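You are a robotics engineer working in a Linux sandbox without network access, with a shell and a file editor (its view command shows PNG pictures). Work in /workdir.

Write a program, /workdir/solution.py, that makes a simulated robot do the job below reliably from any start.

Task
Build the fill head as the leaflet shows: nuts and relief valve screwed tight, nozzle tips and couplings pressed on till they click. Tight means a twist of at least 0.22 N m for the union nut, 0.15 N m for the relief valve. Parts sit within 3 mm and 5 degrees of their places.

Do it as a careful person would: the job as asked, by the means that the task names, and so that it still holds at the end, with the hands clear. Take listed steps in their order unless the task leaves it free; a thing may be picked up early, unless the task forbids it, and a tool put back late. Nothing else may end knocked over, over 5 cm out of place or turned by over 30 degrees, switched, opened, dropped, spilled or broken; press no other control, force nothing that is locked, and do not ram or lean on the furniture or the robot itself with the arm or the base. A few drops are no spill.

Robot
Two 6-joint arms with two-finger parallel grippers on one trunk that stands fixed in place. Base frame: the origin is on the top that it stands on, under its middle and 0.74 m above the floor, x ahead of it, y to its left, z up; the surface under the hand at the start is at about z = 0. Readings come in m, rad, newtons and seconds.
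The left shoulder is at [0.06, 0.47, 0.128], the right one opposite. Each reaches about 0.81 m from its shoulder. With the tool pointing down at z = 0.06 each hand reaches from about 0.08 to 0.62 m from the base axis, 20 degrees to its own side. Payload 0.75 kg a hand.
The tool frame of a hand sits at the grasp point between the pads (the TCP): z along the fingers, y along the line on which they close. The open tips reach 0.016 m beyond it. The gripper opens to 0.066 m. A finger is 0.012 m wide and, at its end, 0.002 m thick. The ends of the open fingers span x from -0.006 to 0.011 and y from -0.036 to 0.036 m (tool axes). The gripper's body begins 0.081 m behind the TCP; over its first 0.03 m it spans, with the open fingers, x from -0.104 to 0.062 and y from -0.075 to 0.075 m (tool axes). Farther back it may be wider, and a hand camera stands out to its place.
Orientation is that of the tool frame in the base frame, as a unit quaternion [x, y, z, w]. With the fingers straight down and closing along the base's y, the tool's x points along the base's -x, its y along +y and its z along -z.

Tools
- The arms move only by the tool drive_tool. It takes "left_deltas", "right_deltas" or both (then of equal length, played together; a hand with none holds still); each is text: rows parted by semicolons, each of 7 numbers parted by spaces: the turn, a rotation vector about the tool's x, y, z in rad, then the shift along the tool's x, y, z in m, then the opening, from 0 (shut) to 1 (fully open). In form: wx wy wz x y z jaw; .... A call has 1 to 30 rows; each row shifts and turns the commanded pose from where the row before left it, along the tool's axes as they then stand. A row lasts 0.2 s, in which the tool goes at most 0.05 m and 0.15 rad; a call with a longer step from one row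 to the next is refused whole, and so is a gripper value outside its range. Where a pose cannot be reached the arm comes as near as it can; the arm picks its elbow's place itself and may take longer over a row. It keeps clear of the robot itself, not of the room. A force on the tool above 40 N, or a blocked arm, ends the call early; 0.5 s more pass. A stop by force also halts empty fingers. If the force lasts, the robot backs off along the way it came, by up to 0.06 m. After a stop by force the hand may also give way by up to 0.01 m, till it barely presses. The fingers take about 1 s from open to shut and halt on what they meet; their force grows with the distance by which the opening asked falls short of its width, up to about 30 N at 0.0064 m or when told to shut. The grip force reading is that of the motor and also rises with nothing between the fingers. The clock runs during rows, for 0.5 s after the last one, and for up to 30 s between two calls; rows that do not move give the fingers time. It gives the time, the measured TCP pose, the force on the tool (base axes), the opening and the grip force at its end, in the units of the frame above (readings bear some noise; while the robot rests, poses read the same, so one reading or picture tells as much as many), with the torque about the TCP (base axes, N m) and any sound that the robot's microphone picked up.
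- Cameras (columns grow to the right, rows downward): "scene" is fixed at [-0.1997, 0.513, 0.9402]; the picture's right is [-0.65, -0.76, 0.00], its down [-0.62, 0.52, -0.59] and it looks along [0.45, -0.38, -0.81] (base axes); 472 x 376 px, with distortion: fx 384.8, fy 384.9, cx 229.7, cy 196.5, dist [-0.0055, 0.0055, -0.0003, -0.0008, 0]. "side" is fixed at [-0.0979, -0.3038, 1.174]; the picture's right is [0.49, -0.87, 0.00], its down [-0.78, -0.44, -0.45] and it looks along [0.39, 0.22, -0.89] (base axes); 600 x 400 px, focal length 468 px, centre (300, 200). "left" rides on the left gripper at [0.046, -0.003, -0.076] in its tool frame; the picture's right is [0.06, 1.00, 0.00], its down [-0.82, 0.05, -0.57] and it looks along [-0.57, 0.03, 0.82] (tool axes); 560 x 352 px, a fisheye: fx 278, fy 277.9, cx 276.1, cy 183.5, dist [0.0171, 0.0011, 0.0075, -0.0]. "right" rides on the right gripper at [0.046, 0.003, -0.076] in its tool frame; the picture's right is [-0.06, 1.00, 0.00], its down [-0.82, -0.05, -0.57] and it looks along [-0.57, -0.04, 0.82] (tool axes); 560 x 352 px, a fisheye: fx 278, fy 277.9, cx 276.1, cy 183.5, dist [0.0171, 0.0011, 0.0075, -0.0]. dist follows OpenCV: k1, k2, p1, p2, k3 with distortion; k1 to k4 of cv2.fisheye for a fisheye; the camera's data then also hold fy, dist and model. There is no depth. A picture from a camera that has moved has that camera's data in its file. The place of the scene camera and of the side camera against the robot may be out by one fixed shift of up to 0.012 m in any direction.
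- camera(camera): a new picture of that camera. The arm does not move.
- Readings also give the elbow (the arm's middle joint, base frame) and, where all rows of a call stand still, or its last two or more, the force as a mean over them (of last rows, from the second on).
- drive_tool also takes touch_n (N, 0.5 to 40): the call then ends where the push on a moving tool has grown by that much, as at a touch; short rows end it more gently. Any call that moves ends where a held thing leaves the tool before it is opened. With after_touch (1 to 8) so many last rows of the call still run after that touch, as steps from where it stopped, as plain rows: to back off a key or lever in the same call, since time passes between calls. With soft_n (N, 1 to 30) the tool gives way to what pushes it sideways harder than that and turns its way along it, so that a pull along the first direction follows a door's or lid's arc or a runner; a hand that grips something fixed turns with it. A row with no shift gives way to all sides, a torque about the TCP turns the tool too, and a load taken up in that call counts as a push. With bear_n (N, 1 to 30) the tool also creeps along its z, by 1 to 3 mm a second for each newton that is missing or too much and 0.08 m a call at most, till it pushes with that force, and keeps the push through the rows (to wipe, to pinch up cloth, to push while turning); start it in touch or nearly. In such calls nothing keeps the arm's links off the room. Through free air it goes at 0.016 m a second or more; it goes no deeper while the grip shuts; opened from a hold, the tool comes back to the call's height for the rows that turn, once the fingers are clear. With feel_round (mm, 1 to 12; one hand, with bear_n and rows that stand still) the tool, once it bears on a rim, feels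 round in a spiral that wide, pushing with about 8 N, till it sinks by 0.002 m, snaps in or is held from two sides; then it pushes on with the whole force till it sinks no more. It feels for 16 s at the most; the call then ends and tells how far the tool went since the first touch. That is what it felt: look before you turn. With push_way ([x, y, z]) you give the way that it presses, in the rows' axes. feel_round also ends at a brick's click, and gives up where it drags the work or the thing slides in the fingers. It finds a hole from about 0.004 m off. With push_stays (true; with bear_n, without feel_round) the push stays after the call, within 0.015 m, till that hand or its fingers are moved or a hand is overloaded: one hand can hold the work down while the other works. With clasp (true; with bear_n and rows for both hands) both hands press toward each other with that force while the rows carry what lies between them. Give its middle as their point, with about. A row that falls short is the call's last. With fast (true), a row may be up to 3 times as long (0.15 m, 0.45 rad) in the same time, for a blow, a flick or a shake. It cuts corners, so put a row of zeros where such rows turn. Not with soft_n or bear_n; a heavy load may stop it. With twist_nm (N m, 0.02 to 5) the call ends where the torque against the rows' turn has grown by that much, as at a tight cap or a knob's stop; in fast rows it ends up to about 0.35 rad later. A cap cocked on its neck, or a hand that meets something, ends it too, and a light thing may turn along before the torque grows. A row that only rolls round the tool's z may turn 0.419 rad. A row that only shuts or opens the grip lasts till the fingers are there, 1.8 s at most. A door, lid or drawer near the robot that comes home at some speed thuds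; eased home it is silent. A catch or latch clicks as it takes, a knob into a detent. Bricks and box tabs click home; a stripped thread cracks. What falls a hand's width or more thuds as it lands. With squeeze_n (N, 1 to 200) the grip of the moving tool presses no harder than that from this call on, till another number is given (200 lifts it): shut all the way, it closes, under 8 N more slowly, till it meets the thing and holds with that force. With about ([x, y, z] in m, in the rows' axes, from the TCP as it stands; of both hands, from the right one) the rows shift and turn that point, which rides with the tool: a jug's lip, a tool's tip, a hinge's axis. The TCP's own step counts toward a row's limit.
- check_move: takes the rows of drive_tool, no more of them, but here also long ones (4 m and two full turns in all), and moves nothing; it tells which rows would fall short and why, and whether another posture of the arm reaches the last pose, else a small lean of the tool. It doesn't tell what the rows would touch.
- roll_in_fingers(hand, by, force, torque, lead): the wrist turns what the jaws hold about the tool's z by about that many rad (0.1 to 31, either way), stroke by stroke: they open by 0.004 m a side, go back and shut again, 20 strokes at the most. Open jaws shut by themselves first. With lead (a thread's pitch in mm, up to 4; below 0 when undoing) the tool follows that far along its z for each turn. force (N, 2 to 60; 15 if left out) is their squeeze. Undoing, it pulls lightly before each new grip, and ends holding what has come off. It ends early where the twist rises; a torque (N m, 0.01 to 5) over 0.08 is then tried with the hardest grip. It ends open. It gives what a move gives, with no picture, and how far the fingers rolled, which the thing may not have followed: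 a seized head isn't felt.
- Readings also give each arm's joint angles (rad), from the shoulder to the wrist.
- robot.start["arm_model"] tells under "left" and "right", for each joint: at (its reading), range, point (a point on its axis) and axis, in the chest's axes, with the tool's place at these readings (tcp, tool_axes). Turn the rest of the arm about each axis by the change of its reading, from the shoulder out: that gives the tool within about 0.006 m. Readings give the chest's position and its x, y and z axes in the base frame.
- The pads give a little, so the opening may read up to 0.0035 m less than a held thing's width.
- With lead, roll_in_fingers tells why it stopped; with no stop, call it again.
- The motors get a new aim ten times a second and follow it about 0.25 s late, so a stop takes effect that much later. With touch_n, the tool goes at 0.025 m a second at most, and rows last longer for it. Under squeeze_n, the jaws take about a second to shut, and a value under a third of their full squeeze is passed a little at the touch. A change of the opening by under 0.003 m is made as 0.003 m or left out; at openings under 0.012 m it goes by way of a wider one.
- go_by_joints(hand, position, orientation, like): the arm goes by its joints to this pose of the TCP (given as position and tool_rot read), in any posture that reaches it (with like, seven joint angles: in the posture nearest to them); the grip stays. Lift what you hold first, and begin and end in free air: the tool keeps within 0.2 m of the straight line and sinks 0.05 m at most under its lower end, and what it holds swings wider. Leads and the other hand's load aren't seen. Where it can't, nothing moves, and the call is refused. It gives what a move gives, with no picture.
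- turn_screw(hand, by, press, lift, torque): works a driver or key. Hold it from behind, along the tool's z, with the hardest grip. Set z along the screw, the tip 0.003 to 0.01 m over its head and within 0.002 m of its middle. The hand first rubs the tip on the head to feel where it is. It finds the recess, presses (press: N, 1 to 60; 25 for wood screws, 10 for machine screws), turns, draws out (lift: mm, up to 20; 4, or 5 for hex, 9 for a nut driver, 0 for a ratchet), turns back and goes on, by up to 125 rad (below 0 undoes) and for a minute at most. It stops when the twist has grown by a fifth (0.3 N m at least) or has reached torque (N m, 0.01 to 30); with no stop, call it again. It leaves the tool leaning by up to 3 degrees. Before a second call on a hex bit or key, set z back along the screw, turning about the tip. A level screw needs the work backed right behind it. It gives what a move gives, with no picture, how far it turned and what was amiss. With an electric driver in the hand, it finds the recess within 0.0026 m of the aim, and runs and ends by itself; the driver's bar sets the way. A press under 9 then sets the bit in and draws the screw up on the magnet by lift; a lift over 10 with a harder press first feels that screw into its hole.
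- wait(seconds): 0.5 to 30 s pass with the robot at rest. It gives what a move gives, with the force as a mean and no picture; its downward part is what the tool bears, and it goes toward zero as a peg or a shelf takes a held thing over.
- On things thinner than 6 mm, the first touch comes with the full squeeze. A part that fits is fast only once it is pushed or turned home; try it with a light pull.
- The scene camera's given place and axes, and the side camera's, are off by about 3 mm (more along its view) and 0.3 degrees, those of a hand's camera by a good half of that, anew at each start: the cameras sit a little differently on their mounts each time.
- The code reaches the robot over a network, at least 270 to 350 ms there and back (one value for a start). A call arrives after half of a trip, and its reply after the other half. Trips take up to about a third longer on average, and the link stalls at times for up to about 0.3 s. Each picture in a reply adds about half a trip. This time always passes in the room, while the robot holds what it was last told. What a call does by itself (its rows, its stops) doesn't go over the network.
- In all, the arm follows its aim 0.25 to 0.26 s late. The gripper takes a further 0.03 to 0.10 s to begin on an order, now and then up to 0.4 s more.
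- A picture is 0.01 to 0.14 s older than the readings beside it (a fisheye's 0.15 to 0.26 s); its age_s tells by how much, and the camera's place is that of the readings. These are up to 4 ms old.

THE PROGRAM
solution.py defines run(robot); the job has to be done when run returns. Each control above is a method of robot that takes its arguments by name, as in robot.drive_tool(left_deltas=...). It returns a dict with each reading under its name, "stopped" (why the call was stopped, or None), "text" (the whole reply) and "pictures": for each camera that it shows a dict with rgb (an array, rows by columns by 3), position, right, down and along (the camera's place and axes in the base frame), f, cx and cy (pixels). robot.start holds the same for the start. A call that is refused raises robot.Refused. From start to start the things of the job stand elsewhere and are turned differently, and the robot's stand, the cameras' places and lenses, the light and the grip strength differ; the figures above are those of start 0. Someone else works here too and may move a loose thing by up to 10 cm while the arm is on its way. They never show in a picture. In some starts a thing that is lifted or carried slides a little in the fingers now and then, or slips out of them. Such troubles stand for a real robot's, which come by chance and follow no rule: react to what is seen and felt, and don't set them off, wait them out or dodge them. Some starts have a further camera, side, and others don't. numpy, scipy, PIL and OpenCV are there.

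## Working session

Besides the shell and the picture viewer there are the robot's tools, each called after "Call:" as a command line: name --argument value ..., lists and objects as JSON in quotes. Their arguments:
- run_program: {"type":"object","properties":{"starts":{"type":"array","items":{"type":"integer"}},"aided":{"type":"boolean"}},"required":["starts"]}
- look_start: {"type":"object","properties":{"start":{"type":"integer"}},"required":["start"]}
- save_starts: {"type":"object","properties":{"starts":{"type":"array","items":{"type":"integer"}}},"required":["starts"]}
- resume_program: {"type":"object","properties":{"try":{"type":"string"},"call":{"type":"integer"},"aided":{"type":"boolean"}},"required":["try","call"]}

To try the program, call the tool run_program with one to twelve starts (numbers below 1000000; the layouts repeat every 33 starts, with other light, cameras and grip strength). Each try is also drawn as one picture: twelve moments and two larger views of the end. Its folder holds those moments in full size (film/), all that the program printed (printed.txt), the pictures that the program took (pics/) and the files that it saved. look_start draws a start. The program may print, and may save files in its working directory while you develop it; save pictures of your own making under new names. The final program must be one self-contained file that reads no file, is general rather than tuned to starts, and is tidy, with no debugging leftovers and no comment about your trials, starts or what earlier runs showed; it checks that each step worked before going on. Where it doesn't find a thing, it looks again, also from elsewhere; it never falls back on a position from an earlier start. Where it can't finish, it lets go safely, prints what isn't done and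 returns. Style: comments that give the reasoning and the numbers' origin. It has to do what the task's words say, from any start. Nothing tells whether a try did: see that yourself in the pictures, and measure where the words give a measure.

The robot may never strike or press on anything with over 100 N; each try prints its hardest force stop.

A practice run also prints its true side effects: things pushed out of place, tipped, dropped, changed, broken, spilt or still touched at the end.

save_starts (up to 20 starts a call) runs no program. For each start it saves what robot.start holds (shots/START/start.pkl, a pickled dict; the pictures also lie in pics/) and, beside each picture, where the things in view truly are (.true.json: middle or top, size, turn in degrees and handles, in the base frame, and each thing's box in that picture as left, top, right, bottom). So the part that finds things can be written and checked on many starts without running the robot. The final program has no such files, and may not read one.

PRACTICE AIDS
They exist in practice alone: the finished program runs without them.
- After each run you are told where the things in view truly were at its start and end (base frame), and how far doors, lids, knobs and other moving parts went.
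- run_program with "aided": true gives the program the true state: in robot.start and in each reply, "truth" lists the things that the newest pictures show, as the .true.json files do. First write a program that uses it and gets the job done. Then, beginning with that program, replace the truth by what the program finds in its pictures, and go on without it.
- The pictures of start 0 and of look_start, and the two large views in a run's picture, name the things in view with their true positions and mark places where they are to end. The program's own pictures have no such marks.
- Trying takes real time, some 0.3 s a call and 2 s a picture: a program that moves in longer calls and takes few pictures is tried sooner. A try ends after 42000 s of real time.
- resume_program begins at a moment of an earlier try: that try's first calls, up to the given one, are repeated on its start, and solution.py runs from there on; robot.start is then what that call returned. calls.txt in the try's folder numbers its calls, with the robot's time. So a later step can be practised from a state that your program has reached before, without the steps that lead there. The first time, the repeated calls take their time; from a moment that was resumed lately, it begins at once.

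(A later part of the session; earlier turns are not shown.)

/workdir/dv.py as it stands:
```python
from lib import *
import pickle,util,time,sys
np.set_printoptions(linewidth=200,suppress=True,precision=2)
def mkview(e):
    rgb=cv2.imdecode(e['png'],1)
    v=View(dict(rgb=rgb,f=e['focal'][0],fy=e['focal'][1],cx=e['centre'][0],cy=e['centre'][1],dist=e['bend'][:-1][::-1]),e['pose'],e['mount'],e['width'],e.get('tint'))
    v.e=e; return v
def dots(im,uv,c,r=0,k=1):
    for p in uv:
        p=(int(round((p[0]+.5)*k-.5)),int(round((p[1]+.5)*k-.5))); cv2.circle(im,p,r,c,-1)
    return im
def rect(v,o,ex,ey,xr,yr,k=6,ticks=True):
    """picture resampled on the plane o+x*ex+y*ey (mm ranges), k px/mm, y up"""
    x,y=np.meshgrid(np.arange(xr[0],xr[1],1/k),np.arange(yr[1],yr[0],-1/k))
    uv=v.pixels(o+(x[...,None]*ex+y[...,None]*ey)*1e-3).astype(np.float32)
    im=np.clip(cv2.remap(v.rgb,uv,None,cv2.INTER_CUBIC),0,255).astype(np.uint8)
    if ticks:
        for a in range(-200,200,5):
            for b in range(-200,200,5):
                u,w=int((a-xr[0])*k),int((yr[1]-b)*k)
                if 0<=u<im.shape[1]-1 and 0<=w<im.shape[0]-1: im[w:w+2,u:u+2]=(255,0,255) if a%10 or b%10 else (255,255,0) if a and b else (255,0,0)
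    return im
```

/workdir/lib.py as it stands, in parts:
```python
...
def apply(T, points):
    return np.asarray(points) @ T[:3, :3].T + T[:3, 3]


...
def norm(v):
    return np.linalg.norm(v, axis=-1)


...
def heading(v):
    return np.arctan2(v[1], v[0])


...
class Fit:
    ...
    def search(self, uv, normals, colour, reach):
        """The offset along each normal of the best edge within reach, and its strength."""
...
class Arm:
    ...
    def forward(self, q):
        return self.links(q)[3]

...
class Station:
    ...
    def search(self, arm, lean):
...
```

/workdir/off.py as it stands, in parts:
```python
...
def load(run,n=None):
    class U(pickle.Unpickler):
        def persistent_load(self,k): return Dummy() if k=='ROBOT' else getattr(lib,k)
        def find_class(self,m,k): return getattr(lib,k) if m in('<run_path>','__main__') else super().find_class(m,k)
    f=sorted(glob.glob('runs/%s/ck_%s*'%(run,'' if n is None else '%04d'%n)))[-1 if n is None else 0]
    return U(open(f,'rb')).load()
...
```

Call:
resume_program --try "033_start0" --call 773

```text
start 0: the program ran to its end; ended at 1769 s after 220 calls; force stops 0; side effects: none; picture: runs/035_start0/film.png
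truly, at the start (base frame, m): fill tube middle [0.319, 0.345, 0.066], turned -92.0 degrees; can bell middle [0.364, -0.358, 0.015], turned 137.0 degrees; fill tube middle [0.318, 0.3, 0.066], turned -92.0 degrees; can bell middle [0.578, -0.431, 0.015], turned -54.0 degrees; fill tube middle [0.316, 0.256, 0.066], turned -92.0 degrees; can bell middle [0.346, -0.628, 0.015], turned -25.0 degrees; fill tube middle [0.314, 0.211, 0.066], turned -92.0 degrees; can bell middle [0.146, -0.215, 0.015], turned 42.0 degrees; union nut middle [0.078, 0.276, 0.009], turned -59.0 degrees; nozzle tip middle [0.31, -0.492, 0.009], turned -25.0 degrees; union nut middle [0.428, 0.018, 0.009], turned -163.0 degrees; nozzle tip middle [0.421, -0.251, 0.009], turned -155.0 degrees; union nut middle [0.587, 0.28, 0.009], turned 36.0 degrees; nozzle tip middle [0.25, -0.299, 0.009], turned -113.0 degrees; union nut middle [0.459, 0.182, 0.009], turned -136.0 degrees; nozzle tip middle [0.476, -0.373, 0.009], turned -123.0 degrees
truly, at the end (base frame, m): fill tube middle [0.332, 0.025, 0.102], turned -121.0 degrees; can bell middle [0.332, -0.185, 0.081], turned 159.0 degrees; fill tube middle [0.332, -0.045, 0.102], turned -79.0 degrees; can bell middle [0.578, -0.431, 0.015], turned -54.0 degrees; fill tube middle [0.332, -0.115, 0.102], turned 117.0 degrees; can bell middle [0.346, -0.628, 0.015], turned -25.0 degrees; fill tube middle [0.332, -0.185, 0.102], turned 117.0 degrees; can bell middle [0.332, -0.116, 0.081], turned 21.0 degrees; union nut middle [0.332, -0.115, 0.057], turned -3.0 degrees; nozzle tip middle [0.31, -0.492, 0.009], turned -25.0 degrees; union nut middle [0.332, -0.185, 0.057], turned 131.0 degrees; nozzle tip middle [0.421, -0.251, 0.009], turned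 -155.0 degrees; union nut middle [0.587, 0.28, 0.009], turned 36.0 degrees; nozzle tip middle [0.25, -0.299, 0.009], turned -113.0 degrees; union nut middle [0.332, -0.045, 0.057], turned -10.0 degrees; nozzle tip middle [0.476, -0.373, 0.009], turned -123.0 degrees
```

```bash
cd /workdir; python - <<'E'
import pickle,re,numpy as np
O=pickle.load(open('runs/035_start0/probe.pkl','rb'))
print({re.sub(r'[0-9.]+','N',o[5])[:160] for o in O})
for k in (0,1):
    print(' '.join('%d%s%s'%(o[1]*1e3,'FFrmcdw'[np.argmin(o[4])],'!' if 'row 22' in o[5] or '-22' in o[5] or 'to 22' in o[5] else '?' if 'short' in o[5] and 'body' in o[5] else '') for o in sorted(O,key=lambda o:o[1]) if o[0]==k))
E
```

```text
{'every row is in reach', "right hand would fall short: row N, N, N, N, N, N, N, N, N, N, N, N, N (row N: the arm would meet the robot's body; short by N m and N rad; another posture of t", "right hand would fall short: row N, N, N, N, N, N, N, N, N, N, N, N (row N: the arm would meet the robot's body; short by N m and N rad; another posture of the ", "right hand would fall short: row N, N, N, N (row N: the arm would meet the robot's body; short by N m and N rad; no clear posture reaches the last pose from her", "right hand would fall short: row N, N (row N: the arm would meet the robot's body; short by N m and N rad; no clear posture reaches the last pose from here)", "right hand would fall short: row N, N (row N: the arm would meet the robot's body; short by N m and N rad; no clear posture reaches the last pose from here; it ", "right hand would fall short: row N (row N: the arm would meet the robot's body; short by N m and N rad; no clear posture reaches the last pose from here; it doe", "right hand would fall short: row N, N, N (row N: the arm would meet the robot's body;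 short by N m and N rad; no clear posture reaches the last pose from here; ", "right hand would fall short: row N, N, N (row N: the arm would meet the robot's body; short by N m and N rad; no clear posture reaches the last pose from here)", "right hand would fall short: row N, N, N, N, N, N, N, N, N, N (row N: the arm would meet the robot's body; short by N m and N rad; another posture of the arm re"}
2F? 2F? 3r? 4r? 4r? 4F? 4F? 5w! 6r? 6r? 6F? 7F? 7w 9w 9r? 9F? 10r? 10F? 10w! 11d! 11r! 12F? 12F? 15F! 16r! 16r! 16d! 17F 17r! 18r! 19r? 20d 20r 21d 21r 21c 22r 22F? 22F? 22r 22d! 23w 23c 23r 23w 24F? 24r! 24r 25d 25F 25r? 25r! 26r 26r! 26r 26r! 27F? 27r 27r 28r 29d 29r! 29r 29F! 29m! 29r! 30r! 30d 30F 30F! 30d 31r 32r 32r 33r 34d 34r 34r 35r 35F 36r 37r! 37r 37F 38c 38r 39r 39w 40r 40r 41r 41r 42r 42r 43F 43d 43F 44r 44r 45F 46r 47r 47r 47r 48r 48F 49d 49r 49r 49r
2d 3d 3r 3d 4r 5w 5r 6m? 6r 6r 6d 7d 7r 7w 7F? 7w 8r 8r 9r 10F 11d 11r? 11r 11F 13r 13m 14m 15F 15r 15w 15d 15m 15d 15w 18c 18w 18d 18r 19F 20r 20r 20d 21r 21w 21d 21w 22r? 23r 23d 24d 24r 24F 24d 25c 26r 26d 26F 26F 27r 29d 29w 29r 30d 30d 30r 31F 32F 32r 32r 33d 33r 33d 34w 34d 35F 36d 36d 36F 37r 37d 37w 38r 38d 38r 38r 39r 39d 39c 40r 40w 40r 40d 40F 42r 42r 42d 43F 43F 43c 43d 44c 44F 44r 45r 45d 46r 46w 47r? 49w 49r
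```

```bash
cd /workdir; cat > t11.py <<'E'
from off import *
import re
from scipy.optimize import differential_evolution
O=[o for o in pickle.load(open('runs/035_start0/probe.pkl','rb')) if o[0]==0]
c=load('033_start0',773); R=c.arms[1]
def rows(t):
    m=re.search(r'short: row ([0-9, ]+)\(',t); return [int(x) for x in m.group(1).split(',')] if m else []
print(sorted({max(rows(o[5]),default=0) for o in O}))
print([o[5] for o in O if rows(o[5])][:3])
y=np.array([max(rows(o[5]),default=0)==23 for o in O]); print(y.sum(),len(y))
base=R.shoulder*[1,1,0]
F=[R.forward(o[2]) for o in O]
for o,T,l in sorted(zip(O,F,y),key=lambda x:x[0][1])[:75]:
    p=[apply(T,z*Z)-base for z in (0,-0.09,-0.2)]
    print('%d%s%s'%(o[1]*1e3,'FFrmcdw'[np.argmin(o[4])],'!' if l else ' '),*['%d,%d'%(norm(x[:2])*1e3,x[2]*1e3) for x in p],'az%d'%np.degrees(heading(p[1])),end=' | ')
E
python t11.py
```

```text
[0, 22]
["right hand would fall short: row 22 (row 22: the arm would meet the robot's body; short by 0.012 m and 0.0 rad; no clear posture reaches the last pose from here; it does with the tool turned by [-0.14, 0.227, 0.035] rad about the base axes)", "right hand would fall short: row 19, 20, 21, 22 (row 19: the arm would meet the robot's body; short by 0.004 m and 0.0 rad; no clear posture reaches the last pose from here)", "right hand would fall short: row 22 (row 22: the arm would meet the robot's body; short by 0.012 m and 0.0 rad; no clear posture reaches the last pose from here; it does with the tool turned by [0.262, -0.052, 0.017] rad about the base axes)"]
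0 110
2F  121,32 148,106 195,197 az82 | 2F  132,33 128,122 126,230 az-94 | 3r  148,45 128,127 117,226 az-14 | 4r  138,19 137,101 147,202 az67 | 4r  158,40 131,120 111,218 az71 | 4F  112,54 155,133 207,229 az28 | 4F  140,29 134,119 128,229 az-93 | 5w  152,42 125,126 96,230 az-14 | 6r  142,31 145,103 174,190 az61 | 6r  137,46 124,134 112,241 az68 | 6F  131,24 141,113 154,222 az-38 | 7F  153,17 141,105 129,212 az12 | 7w  269,48 200,103 118,171 az-33 | 9w  261,49 194,105 118,173 az98 | 9r  168,18 158,105 151,211 az-60 | 9F  142,27 139,115 138,222 az-54 | 10r  157,20 153,108 151,215 az-25 | 10F  128,38 146,126 168,233 az-42 | 10w  155,46 130,131 103,236 az-113 | 11d  177,36 167,114 172,209 az-119 | 11r  161,33 150,115 149,215 az-70 | 12F  124,57 151,141 186,243 az80 | 12F  129,51 166,130 214,227 az63 | 15F  129,52 175,128 233,221 az79 | 16r  155,57 145,145 134,253 az50 | 16r  222,19 180,81 152,157 az-100 | 16d  171,56 147,140 121,244 az67 | 17F  144,21 171,106 204,211 az-13 | 17r  154,50 140,137 125,243 az61 | 18r  172,44 166,121 175,215 az25 | 19r  145,45 151,129 167,233 az21 | 20d  235,17 207,100 175,202 az62 | 20r  190,32 178,119 167,225 az14 | 21d  180,44 162,131 141,237 az-35 | 21r  199,41 168,116 145,208 az-34 | 21c  167,29 156,119 143,228 az114 | 22r  214,20 183,95 157,187 az-91 | 22F  153,35 181,106 228,194 az-116 | 22F  158,30 158,120 159,229 az57 | 22r  193,20 183,95 190,187 az-74 | 22d  145,59 140,149 133,258 az82 | 23w  180,61 146,143 106,244 az-9 | 23c  178,53 149,138 114,242 az-95 | 23r  188,28 179,116 170,223 az-52 | 23w  290,49 222,106 143,176 az-65 | 24F  144,56 146,134 166,230 az79 | 24r  162,46 151,135 139,244 az17 | 24r  190,25 185,114 179,224 az-93 | 25d  154,36 186,118 227,218 az-18 | 25F  160,13 204,86 263,174 az-60 | 25r  166,27 163,117 160,227 az110 |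 25r  163,45 157,134 150,244 az57 | 26r  209,33 187,109 175,203 az-19 | 26r  165,33 161,123 156,232 az-92 | 26r  157,44 168,117 201,205 az-60 | 26r  170,49 154,137 135,244 az111 | 27F  153,21 176,94 219,183 az-26 | 27r  175,25 179,112 187,219 az61 | 27r  190,60 172,140 160,239 az-28 | 28r  186,20 187,98 201,195 az22 | 29d  212,54 205,144 197,253 az5 | 29r  169,31 166,121 162,231 az-85 | 29r  172,28 178,114 190,219 az-60 | 29F  166,51 156,136 151,239 az-51 | 29m  168,53 155,142 140,250 az3 | 29r  164,48 180,104 229,172 az34 | 30r  166,46 163,136 159,246 az-111 | 30d  193,17 204,106 218,215 az19 | 30F  153,39 162,129 174,238 az-63 | 30F  166,29 169,119 174,228 az-46 | 30d  256,55 226,139 191,242 az60 | 31r  194,17 197,106 201,216 az112 | 32r  192,19 190,108 188,218 az101 | 32r  190,57 171,143 150,248 az-87 | 33r  188,42 182,131 176,241 az-109 | 
```

```bash
cd /workdir; ls; wc -l src/*.py x_*.py
```

```text
D.pkl
__pycache__
a1.py
a10.py
a11.py
a12.py
a2.py
a3.py
a4.py
a5.py
a6.py
a7.py
a8.py
a9.py
base0.py
build.sh
dev.py
dv.py
fake.py
fitshape.py
kin0.py
lib.py
off.py
old_press.py
pics
poses.pkl
runs
shots
solution.py
src
start0
sv.py
t1.py
t10.py
t11.py
t2.py
t3.py
t4.py
t5.py
t6.py
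t7.py
t8.py
t9.py
tt.sh
util.py
v
x_base.py
x_close.py
x_dev.py
x_e.py
x_h.py
x_survey.py
   93 src/10_geometry.py
  128 src/20_shapes.py
  160 src/25_things.py
  207 src/30_camera.py
  123 src/35_plan.py
  286 src/40_arm.py
   82 src/45_space.py
  190 src/50_cell.py
  115 src/55_grasps.py
   38 src/58_ways.py
  142 src/60_hands.py
   83 src/65_fitting.py
   11 x_base.py
   34 x_close.py
   70 x_dev.py
   21 x_e.py
   56 x_h.py
   18 x_survey.py
 1857 total
```

```bash
cd /workdir; cat src/10_geometry.py src/20_shapes.py src/25_things.py
```

```text
from collections import namedtuple
from functools import lru_cache
from itertools import product

import cv2
import numpy as np
from scipy.ndimage import binary_dilation, binary_erosion, binary_fill_holes, label
from scipy.spatial import ConvexHull
from scipy.spatial.transform import Rotation

X, Y, Z = np.eye(3)
MM = 0.001


# --------------------------------------------------------------------------
# Poses: 4 x 4 matrices. A twist is a turn (rad) followed by a shift (m).
# --------------------------------------------------------------------------

def rot_y(a):
    c, s = np.cos(a), np.sin(a)
    return np.array([[c, 0, s], [0, 1, 0], [-s, 0, c]])


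def rot_z(a):
    c, s = np.cos(a), np.sin(a)
    return np.array([[c, -s, 0], [s, c, 0], [0, 0, 1]])


def frame(turn=None, at=(0, 0, 0)):
    T = np.eye(4)
    if turn is not None:
        T[:3, :3] = turn
    T[:3, 3] = at
    return T


def invert(T):
    return frame(T[:3, :3].T, -T[:3, :3].T @ T[:3, 3])


def apply(T, points):
    return np.asarray(points) @ T[:3, :3].T + T[:3, 3]


def shifted(T, by):
    return frame(at=by) @ T


def from_twist(x):
    return frame(cv2.Rodrigues(np.array(x[:3], float))[0], x[3:])


def to_twist(T):
    return np.r_[Rotation.from_matrix(T[:3, :3]).as_rotvec(), T[:3, 3]]


def carry_over(T):
    """The matrix that takes a small twist in T's own axes to one in its parent's."""
    R, (x, y, z) = T[:3, :3], T[:3, 3]
    skew = np.array([[0, -z, y], [z, 0, -x], [-y, x, 0]])
    return np.block([[R, np.zeros((3, 3))], [skew @ R, R]])


def norm(v):
    return np.linalg.norm(v, axis=-1)


def unit(v):
    return v / (norm(v)[..., None] + 1e-12)


def angle_between(a, b):
    return np.arccos(np.clip(unit(a) @ unit(b), -1, 1))


def heading(v):
    return np.arctan2(v[1], v[0])


def wrap(a):
    return (a + np.pi) % (2 * np.pi) - np.pi


def along(axis, at):
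    """A pose at this point with its z along this axis."""
    axis = unit(np.asarray(axis, float))
    return frame(rot_z(heading(axis)) @ rot_y(np.arccos(np.clip(axis[2], -1, 1))), at)


def spread(*sigmas):
    return np.diag(np.square(sigmas))


# --------------------------------------------------------------------------
# Shapes. All sizes are measured from hand camera pictures, in mm.
# --------------------------------------------------------------------------

# An edge shows best in one mix of red, green and blue, higher on its inner side.
# Steel takes the look of what it mirrors, so there any change of colour counts.
BRIGHT, DARK, NOT_GREEN = np.array([1.0, 0, 0]), np.array([-0.2, -0.6, -0.2]), np.array([0.8, -1.2, 0.4])
WARM, BLUE, RED, ANY = np.array([0.8, 0, -0.8]), np.array([-0.6, -0.3, 0.9]), np.array([0.5, -1.2, 0.3]), np.zeros(3)


def edge(points, tangents, outward, colour):
    """Edge samples as rows: point, tangent, a direction to the outer side, colour mix."""
    return np.hstack(np.broadcast_arrays(points, tangents, outward, colour))


def line_edge(a, b, outward, colour, step=4 * MM):
    a, b = np.asarray(a, float), np.asarray(b, float)
    count = max(2, int(norm(b - a) / step))
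    s = (np.arange(count)[:, None] + 0.5) / count
    return edge(a + s * (b - a), unit(b - a), np.asarray(outward, float), colour)


def circle_edge(centre, radius, colour, count=20):
    a = np.arange(count) * 2 * np.pi / count
    radial = np.c_[np.cos(a), np.sin(a), 0 * a]
    return edge(centre + radius * radial, np.cross(Z, radial), radial, colour)


def moved_edges(T, edges):
    R = T[:3, :3].T
    return np.c_[apply(T, edges[:, :3]), edges[:, 3:6] @ R, edges[:, 6:9] @ R, edges[:, 9:]]


class Turned:
    """A solid of revolution about z, from its profile of (radius, height) pairs."""

    def __init__(self, profile, colour=ANY):
        self.profile = np.array(profile, float) * MM
        self.colour = colour
        self.radius = self.profile[:, 0].max()
        self.length = self.profile[-1, 1]
        pairs = np.c_[self.profile[:-1], self.profile[1:]]
        self.cones = pairs[pairs[:, 3] > pairs[:, 1]]
        self.pieces = [np.vstack([circle_edge(z * Z, r, ANY)[:, :3] for r, z in cone.reshape(2, 2)]) for cone in self.cones]
        rings = [a + s * (b - a) for a, b in zip(self.profile, self.profile[1:])
                 for s in np.linspace(0, 1, 2 + int(norm(b - a) / (8 * MM)))]
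        self.skin = np.vstack([circle_edge(z * Z, r, ANY, 8 + int(r / (2 * MM)))[:, :3]
                               for r, z in np.unique(np.round(rings, 5), axis=0)])

    def blocks(self, eye, points, grow=0.0):
        """Which of the lines of sight from the eye to the points pass through the solid."""
        d = (points - eye)[:, None]
        r0, z0, r1, z1 = self.cones.T
        dz = np.where(abs(d[..., 2]) < 1e-9, 1e-9, d[..., 2])
        ends = np.array([z0 - grow - eye[2], z1 + grow - eye[2]])[:, None] / dz
        first, last = np.maximum(ends.min(0), 0), np.minimum(ends.max(0), 1)
        slope = (r1 - r0) / (z1 - z0 + 2 * grow)
        r_eye = r0 + grow + slope * (eye[2] - z0 + grow)
        a = (d[..., :2] ** 2).sum(-1) - (slope * dz) ** 2
        b = d[..., :2] @ eye[:2] - r_eye * slope * dz
        c = eye[:2] @ eye[:2] - r_eye ** 2
        t = np.array([first, last, np.clip(-b / np.maximum(a, 1e-12), first, last)])
        return ((first < last) & ((a * t * t + 2 * b * t + c).min(0) < 0)).any(1)

    def outline(self, eye, step=2 * MM):
        """The edge samples on the silhouette, as seen from the eye."""
        found = [circle_edge(z * Z, r, self.colour, max(10, int(2 * np.pi * r / step))) for r, z in self.profile]
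        for r0, z0, r1, z1 in self.cones:
            cosine = (r0 + (r1 - r0) / (z1 - z0) * (eye[2] - z0)) / (norm(eye[:2]) + 1e-9)
            for side in (-1, 1) if abs(cosine) < 1 else ():
                radial = rot_z(heading(eye) + side * np.arccos(cosine)) @ X
                found.append(line_edge(r0 * radial + z0 * Z, r1 * radial + z1 * Z, radial, self.colour, step))
        found = np.vstack(found)
        sight = found[:, :3] - eye
        normal = unit(np.cross(sight, found[:, 3:6]))
        hit = [self.blocks(eye, eye + 2 * (sight + side * 0.15 * MM * normal)) for side in (1, -1)]
        found[:, 6:9] = np.where(hit[0][:, None], -normal, normal)
        return found[hit[0] != hit[1]]

    def distance(self, points):
        """How far the points lie outside the solid; below zero inside."""
        r0, z0, r1, z1 = self.cones.T
        z = points[:, 2:]
        out = norm(points[:, :2])[:, None] - (r0 + (r1 - r0) * np.clip((z - z0) / (z1 - z0), 0, 1))
        up = np.maximum(z0 - z, z - z1)
        return (np.hypot(np.maximum(out, 0), np.maximum(up, 0)) + np.minimum(np.maximum(out, up), 0)).min(1)


class Box:
    def __init__(self, low, high):
        self.low, self.high = np.array(low) * MM, np.array(high) * MM
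        self.corners = np.array(list(product(*zip(self.low, self.high))))
        self.pieces = [self.corners]
        grid = np.array(list(product(*(np.linspace(a, b, 2 + int((b - a) / (12 * MM)))
                                       for a, b in zip(self.low, self.high)))))
        self.skin = grid[self.distance(grid) > -0.1 * MM]

    def blocks(self, eye, points, grow=0.0):
        d = points - eye
        ends = (np.array([self.low - grow, self.high + grow]) - eye)[:, None] / np.where(abs(d) < 1e-9, 1e-9, d)
        return np.maximum(ends.min(0).max(1), 0) < np.minimum(ends.max(0).min(1), 1)

    def distance(self, points):
        out = np.maximum(self.low - points, points - self.high)
        return norm(np.maximum(out, 0)) + np.minimum(out.max(1), 0)


class Hull:
    """The convex body round some corners."""

    def __init__(self, corners):
        hull = ConvexHull(corners)
        self.corners = corners[hull.vertices]
        self.planes = np.unique(np.round(hull.equations, 5), axis=0)
        self.low, self.high = corners.min(0), corners.max(0)

    def blocks(self, eye, points, grow=0.0):
        rate, outside = (points - eye) @ self.planes[:, :3].T, self.planes[:, :3] @ eye + self.planes[:, 3] - grow
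        crossing = -outside / np.where(abs(rate) < 1e-9, 1e-9, rate)
        return np.where(rate < 0, crossing, 0).max(1, initial=0) < np.where(rate >= 0, crossing, 1).min(1, initial=1)

    def gap(self, points, far):
        """The least distance of the points from the body, if that is less than far."""
        points = points[((points > self.low - far) & (points < self.high + far)).all(1)]
        if not len(points):
            return far
        beyond_box = np.maximum(self.low - points, points - self.high).max(1)
        return min(far, np.maximum((points @ self.planes[:, :3].T + self.planes[:, 3]).max(1), beyond_box).min())
# --------------------------------------------------------------------------
# The things of the job. A part's z runs along its axis, from the end that
# goes on first. The manifold's origin is on the table, under its middle.
# --------------------------------------------------------------------------

PLATE_TOP = 43 * MM
PLATE = Box((-50, -150, 15), (50, 150, 43))
BRACKETS = Box((-50, -178, 0), (50, 178, 15))
PORT_PLACES = [np.array([22, y, 43]) * MM for y in (105, 35, -35, -105)]
BEER_PLACE, STUD_PLACE, GAS_PLACE = (np.array([-29, y, 43]) * MM for y in (70, 0, -70))
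PORT = Turned([(12, 0), (12, 14)])
STUD = Turned([(10, 0), (10, 4), (5, 4), (5, 15.5)], WARM)
COLLAR = Turned([(11.3, 0), (11.3, 5)], DARK)
POST = Turned([(11.3, 0), (11.3, 5), (6.5, 5), (6.5, 20.5)])
RACK = Box((-96, -32.5, 0), (96, 32.5, 20.5))
# The leaflet leans back by about 30 degrees on a flat foot; its origin is the middle of its lower edge.
LEAFLET, LEAFLET_FOOT, LEAFLET_LEAN = Box((0, -220, 0), (4, 220, 310)), Box((0, -220, 0), (190, 220, 4)), 0.49
RACK_PLACES = [np.array([x, 0, 10]) * MM for x in (-67.5, -22.5, 22.5, 67.5)]


class Kind(Turned):
    """A sort of part.

    rests are the angles of its axis from upright at which it can lie, and waist is the height
    (mm) on its axis at which it is gripped. What a picture shows of it are the outlines of
    some sections, (first corner, last corner, colour), and some rims, (radius, height, colour).
    """

    def __init__(self, name, hue, rests, waist, profile, sections=(), rims=()):
        super().__init__(profile)
        self.name, self.hue, self.rests, self.waist = name, hue, np.radians(rests), waist * MM
        self.girth = 2 * np.interp(self.waist, *self.profile.T[::-1])
        self.sections = [Turned(profile[first:last + 1], colour) for first, last, colour in sections]
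        self.rims = [circle_edge(z * MM * Z, r * MM, colour, max(12, int(3 * r))) for r, z, colour in rims]

    def resting(self, rest, yaw, middle):
        """Its pose on the table, with the middle of its axis over this point."""
        turn = rot_z(yaw) @ rot_y(rest)
        radius, height = self.profile.T
        lowest = (height * np.cos(rest) - radius * np.sin(rest)).min()
        return frame(turn, np.r_[middle[:2] - turn[:2, 2] * self.length / 2, -lowest])

    def edges(self, eye):
        found = np.vstack([section.outline(eye) for section in self.sections] + self.rims)
        return found[~self.blocks(eye, found[:, :3] + unit(eye - found[:, :3]) * 0.6 * MM, -0.1 * MM)]


TUBE = Kind("fill tube", "grey", [93], 88,
            [(6, 0), (6, 10), (10.5, 10), (10.5, 12.8), (6, 12.8), (6, 100), (5, 101), (4.5, 101), (4.5, 110.7), (3, 112)],
            [(0, 9, ANY)], [(3, 112.05, -BRIGHT)])
# A knurl mirrors the table and can't be told from it; the end faces shine.
NUT = Kind("union nut", "grey", [0, 90, 180], 12, [(17, 0), (17, 18)], (),
           [(16.2, 18, BRIGHT), (6.6, 18, -BRIGHT), (16.2, 0, BRIGHT), (12, 0, -BRIGHT)])
BELL = Kind("can bell", "blue", [0, 63.4, 180], 25, [(16, 0), (16, 9), (26, 20), (26, 30)],
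            [(0, 3, BLUE)], [(22.7, 30, DARK)])
TIP = Kind("nozzle tip", "orange", [90, 0], 10, [(8.85, 0), (8.85, 17), (3.9, 24)],
           [(0, 2, WARM)], [(2.05, 24, -BRIGHT)])
VALVE = Kind("relief valve", "brass", [90, 0], 20,
             [(9.15, 0), (9.15, 14), (13, 14), (13, 27.5), (12, 28.5), (5.9, 28.5), (5.9, 33.3), (4, 35.6)],
             [(0, 1, WARM), (5, 7, RED)], [(12, 28.55, ANY)])
COUPLING = Kind("coupling", "grey", [95, 0], 11,
                [(12.4, 0), (12.4, 16.3), (10.95, 16.3), (10.95, 29.8), (8, 32.8), (4.1, 32.8), (4.1, 44), (3.4, 47.7)],
                [(0, 7, ANY)], [(3.4, 47.7, ANY), (10.95, 29.8, ANY), (7.9, 32.8, ANY)])
KINDS = TUBE, NUT, BELL, TIP, VALVE, COUPLING


class Seat:
    """Where a part belongs: place is that of its foot in the manifold's axes.

    Above that, its foot meets the top of what it goes on at entry, and till it is screwed or
    pressed home it stays at rest. twist (N m) is what makes a screwed part tight.
    """

    def __init__(self, name, kind, base, height, entry, rest=0.0, twist=0.0):
        self.name, self.kind, self.place = name, kind, base + height * MM * Z
        self.entry, self.rest, self.twist = entry * MM, rest * MM, twist
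        self.pressed = bool(rest and not twist)
        self.part, self.done = None, False


def leaflet_steps():
    """The seats in the leaflet's order. The rack stands on the left, so the far port comes first."""
    ports = list(enumerate(PORT_PLACES, 1))[::-1]
    return [Seat("relief valve", VALVE, STUD_PLACE, 4.3, 11.2, 4.5, 0.15),
            *(Seat(f"fill tube {k}", TUBE, place, 3.5, 10.5) for k, place in ports),
            *(Seat(f"union nut {k}", NUT, place, 5, 111, 6, 0.22) for k, place in ports),
            *(Seat(f"can bell {k}", BELL, place, 23, 92.5) for k, place in ports),
            *(Seat(f"nozzle tip {k}", TIP, place, 104, 11.5, 8) for k, place in ports),
            Seat("grey coupling on GAS", COUPLING, GAS_PLACE, 5, 15.5, 5),
            Seat("black coupling on BEER", COUPLING, BEER_PLACE, 5, 15.5, 5)]


def block_edges(box, eye):
    """The outline of a bright block on the dark table."""
    found = []
    for across, lengthwise in ((X, Y), (Y, X), (-X, Y), (-Y, X)):
        half, out = box.high @ lengthwise * lengthwise, abs(box.high @ across)
        # A side face that shows may look like the top or mirror the table, so either of its
        # edges may be the clear one; seen at a graze the two can't be told apart.
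        graze = (eye @ across - out) / eye[2]
        heights = [box.high[2]] if graze < 0.01 else [] if graze < 0.12 else [box.high[2], box.low[2]]
        if box is PLATE and lengthwise is X:
            heights = [box.high[2]]     # black brackets cover the plate's ends
        for z in heights:
            middle = out * across + z * Z
            found.append(line_edge(middle - half, middle + half, across, BRIGHT, 5 * MM))
    return np.vstack(found)


def manifold_edges(eye):
    """The plate's outline, the ports' dark holes and the black collar, in the manifold's axes."""
    found = [block_edges(PLATE, eye), moved_edges(frame(at=BEER_PLACE), COLLAR.outline(eye - BEER_PLACE, 3 * MM))]
    for place in PORT_PLACES:
        if unit(eye - place)[2] > 0.75:      # from lower down the hole's bright wall fills it
            found.append(circle_edge(place + 13 * MM * Z, 6.25 * MM, DARK, 16))
    return np.vstack(found)


class Body:
    """A shape at a pose in the room."""

    def __init__(self, shape, pose):
        self.shape, self.pose = shape, pose

    def blocks(self, eye, points, grow=0.0):
        back = invert(self.pose)
        return self.shape.blocks(apply(back, eye), apply(back, points), grow)

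    def distance(self, points):
        return self.shape.distance(apply(invert(self.pose), points))

    def pieces(self):
        return [apply(self.pose, piece) for piece in self.shape.pieces]

    def skin(self):
        return apply(self.pose, self.shape.skin)


class Part(Body):
    """state is loose, racked, held or fitted. shade is its brightness against the table's."""

    def __init__(self, kind, pose, state="loose", shade=1.0):
        super().__init__(kind, pose)
        self.state, self.shade = state, shade

    def middle(self):
        return apply(self.pose, self.shape.length / 2 * Z)


def unhidden(edges_from, pose, bodies, grow=1.5 * MM):
    """The edges of a model at this pose, less those behind or right beside these bodies."""
    def visible(eye):
        edges = edges_from(eye)
        eye, points = apply(pose, eye), apply(pose, edges[:, :3])
        points = points + unit(eye - points) * 3 * grow
        hidden = np.zeros(len(edges), bool)
        for body in bodies:
            hidden |= body.blocks(eye, points, grow)
        return edges[~hidden]
    return visible
```

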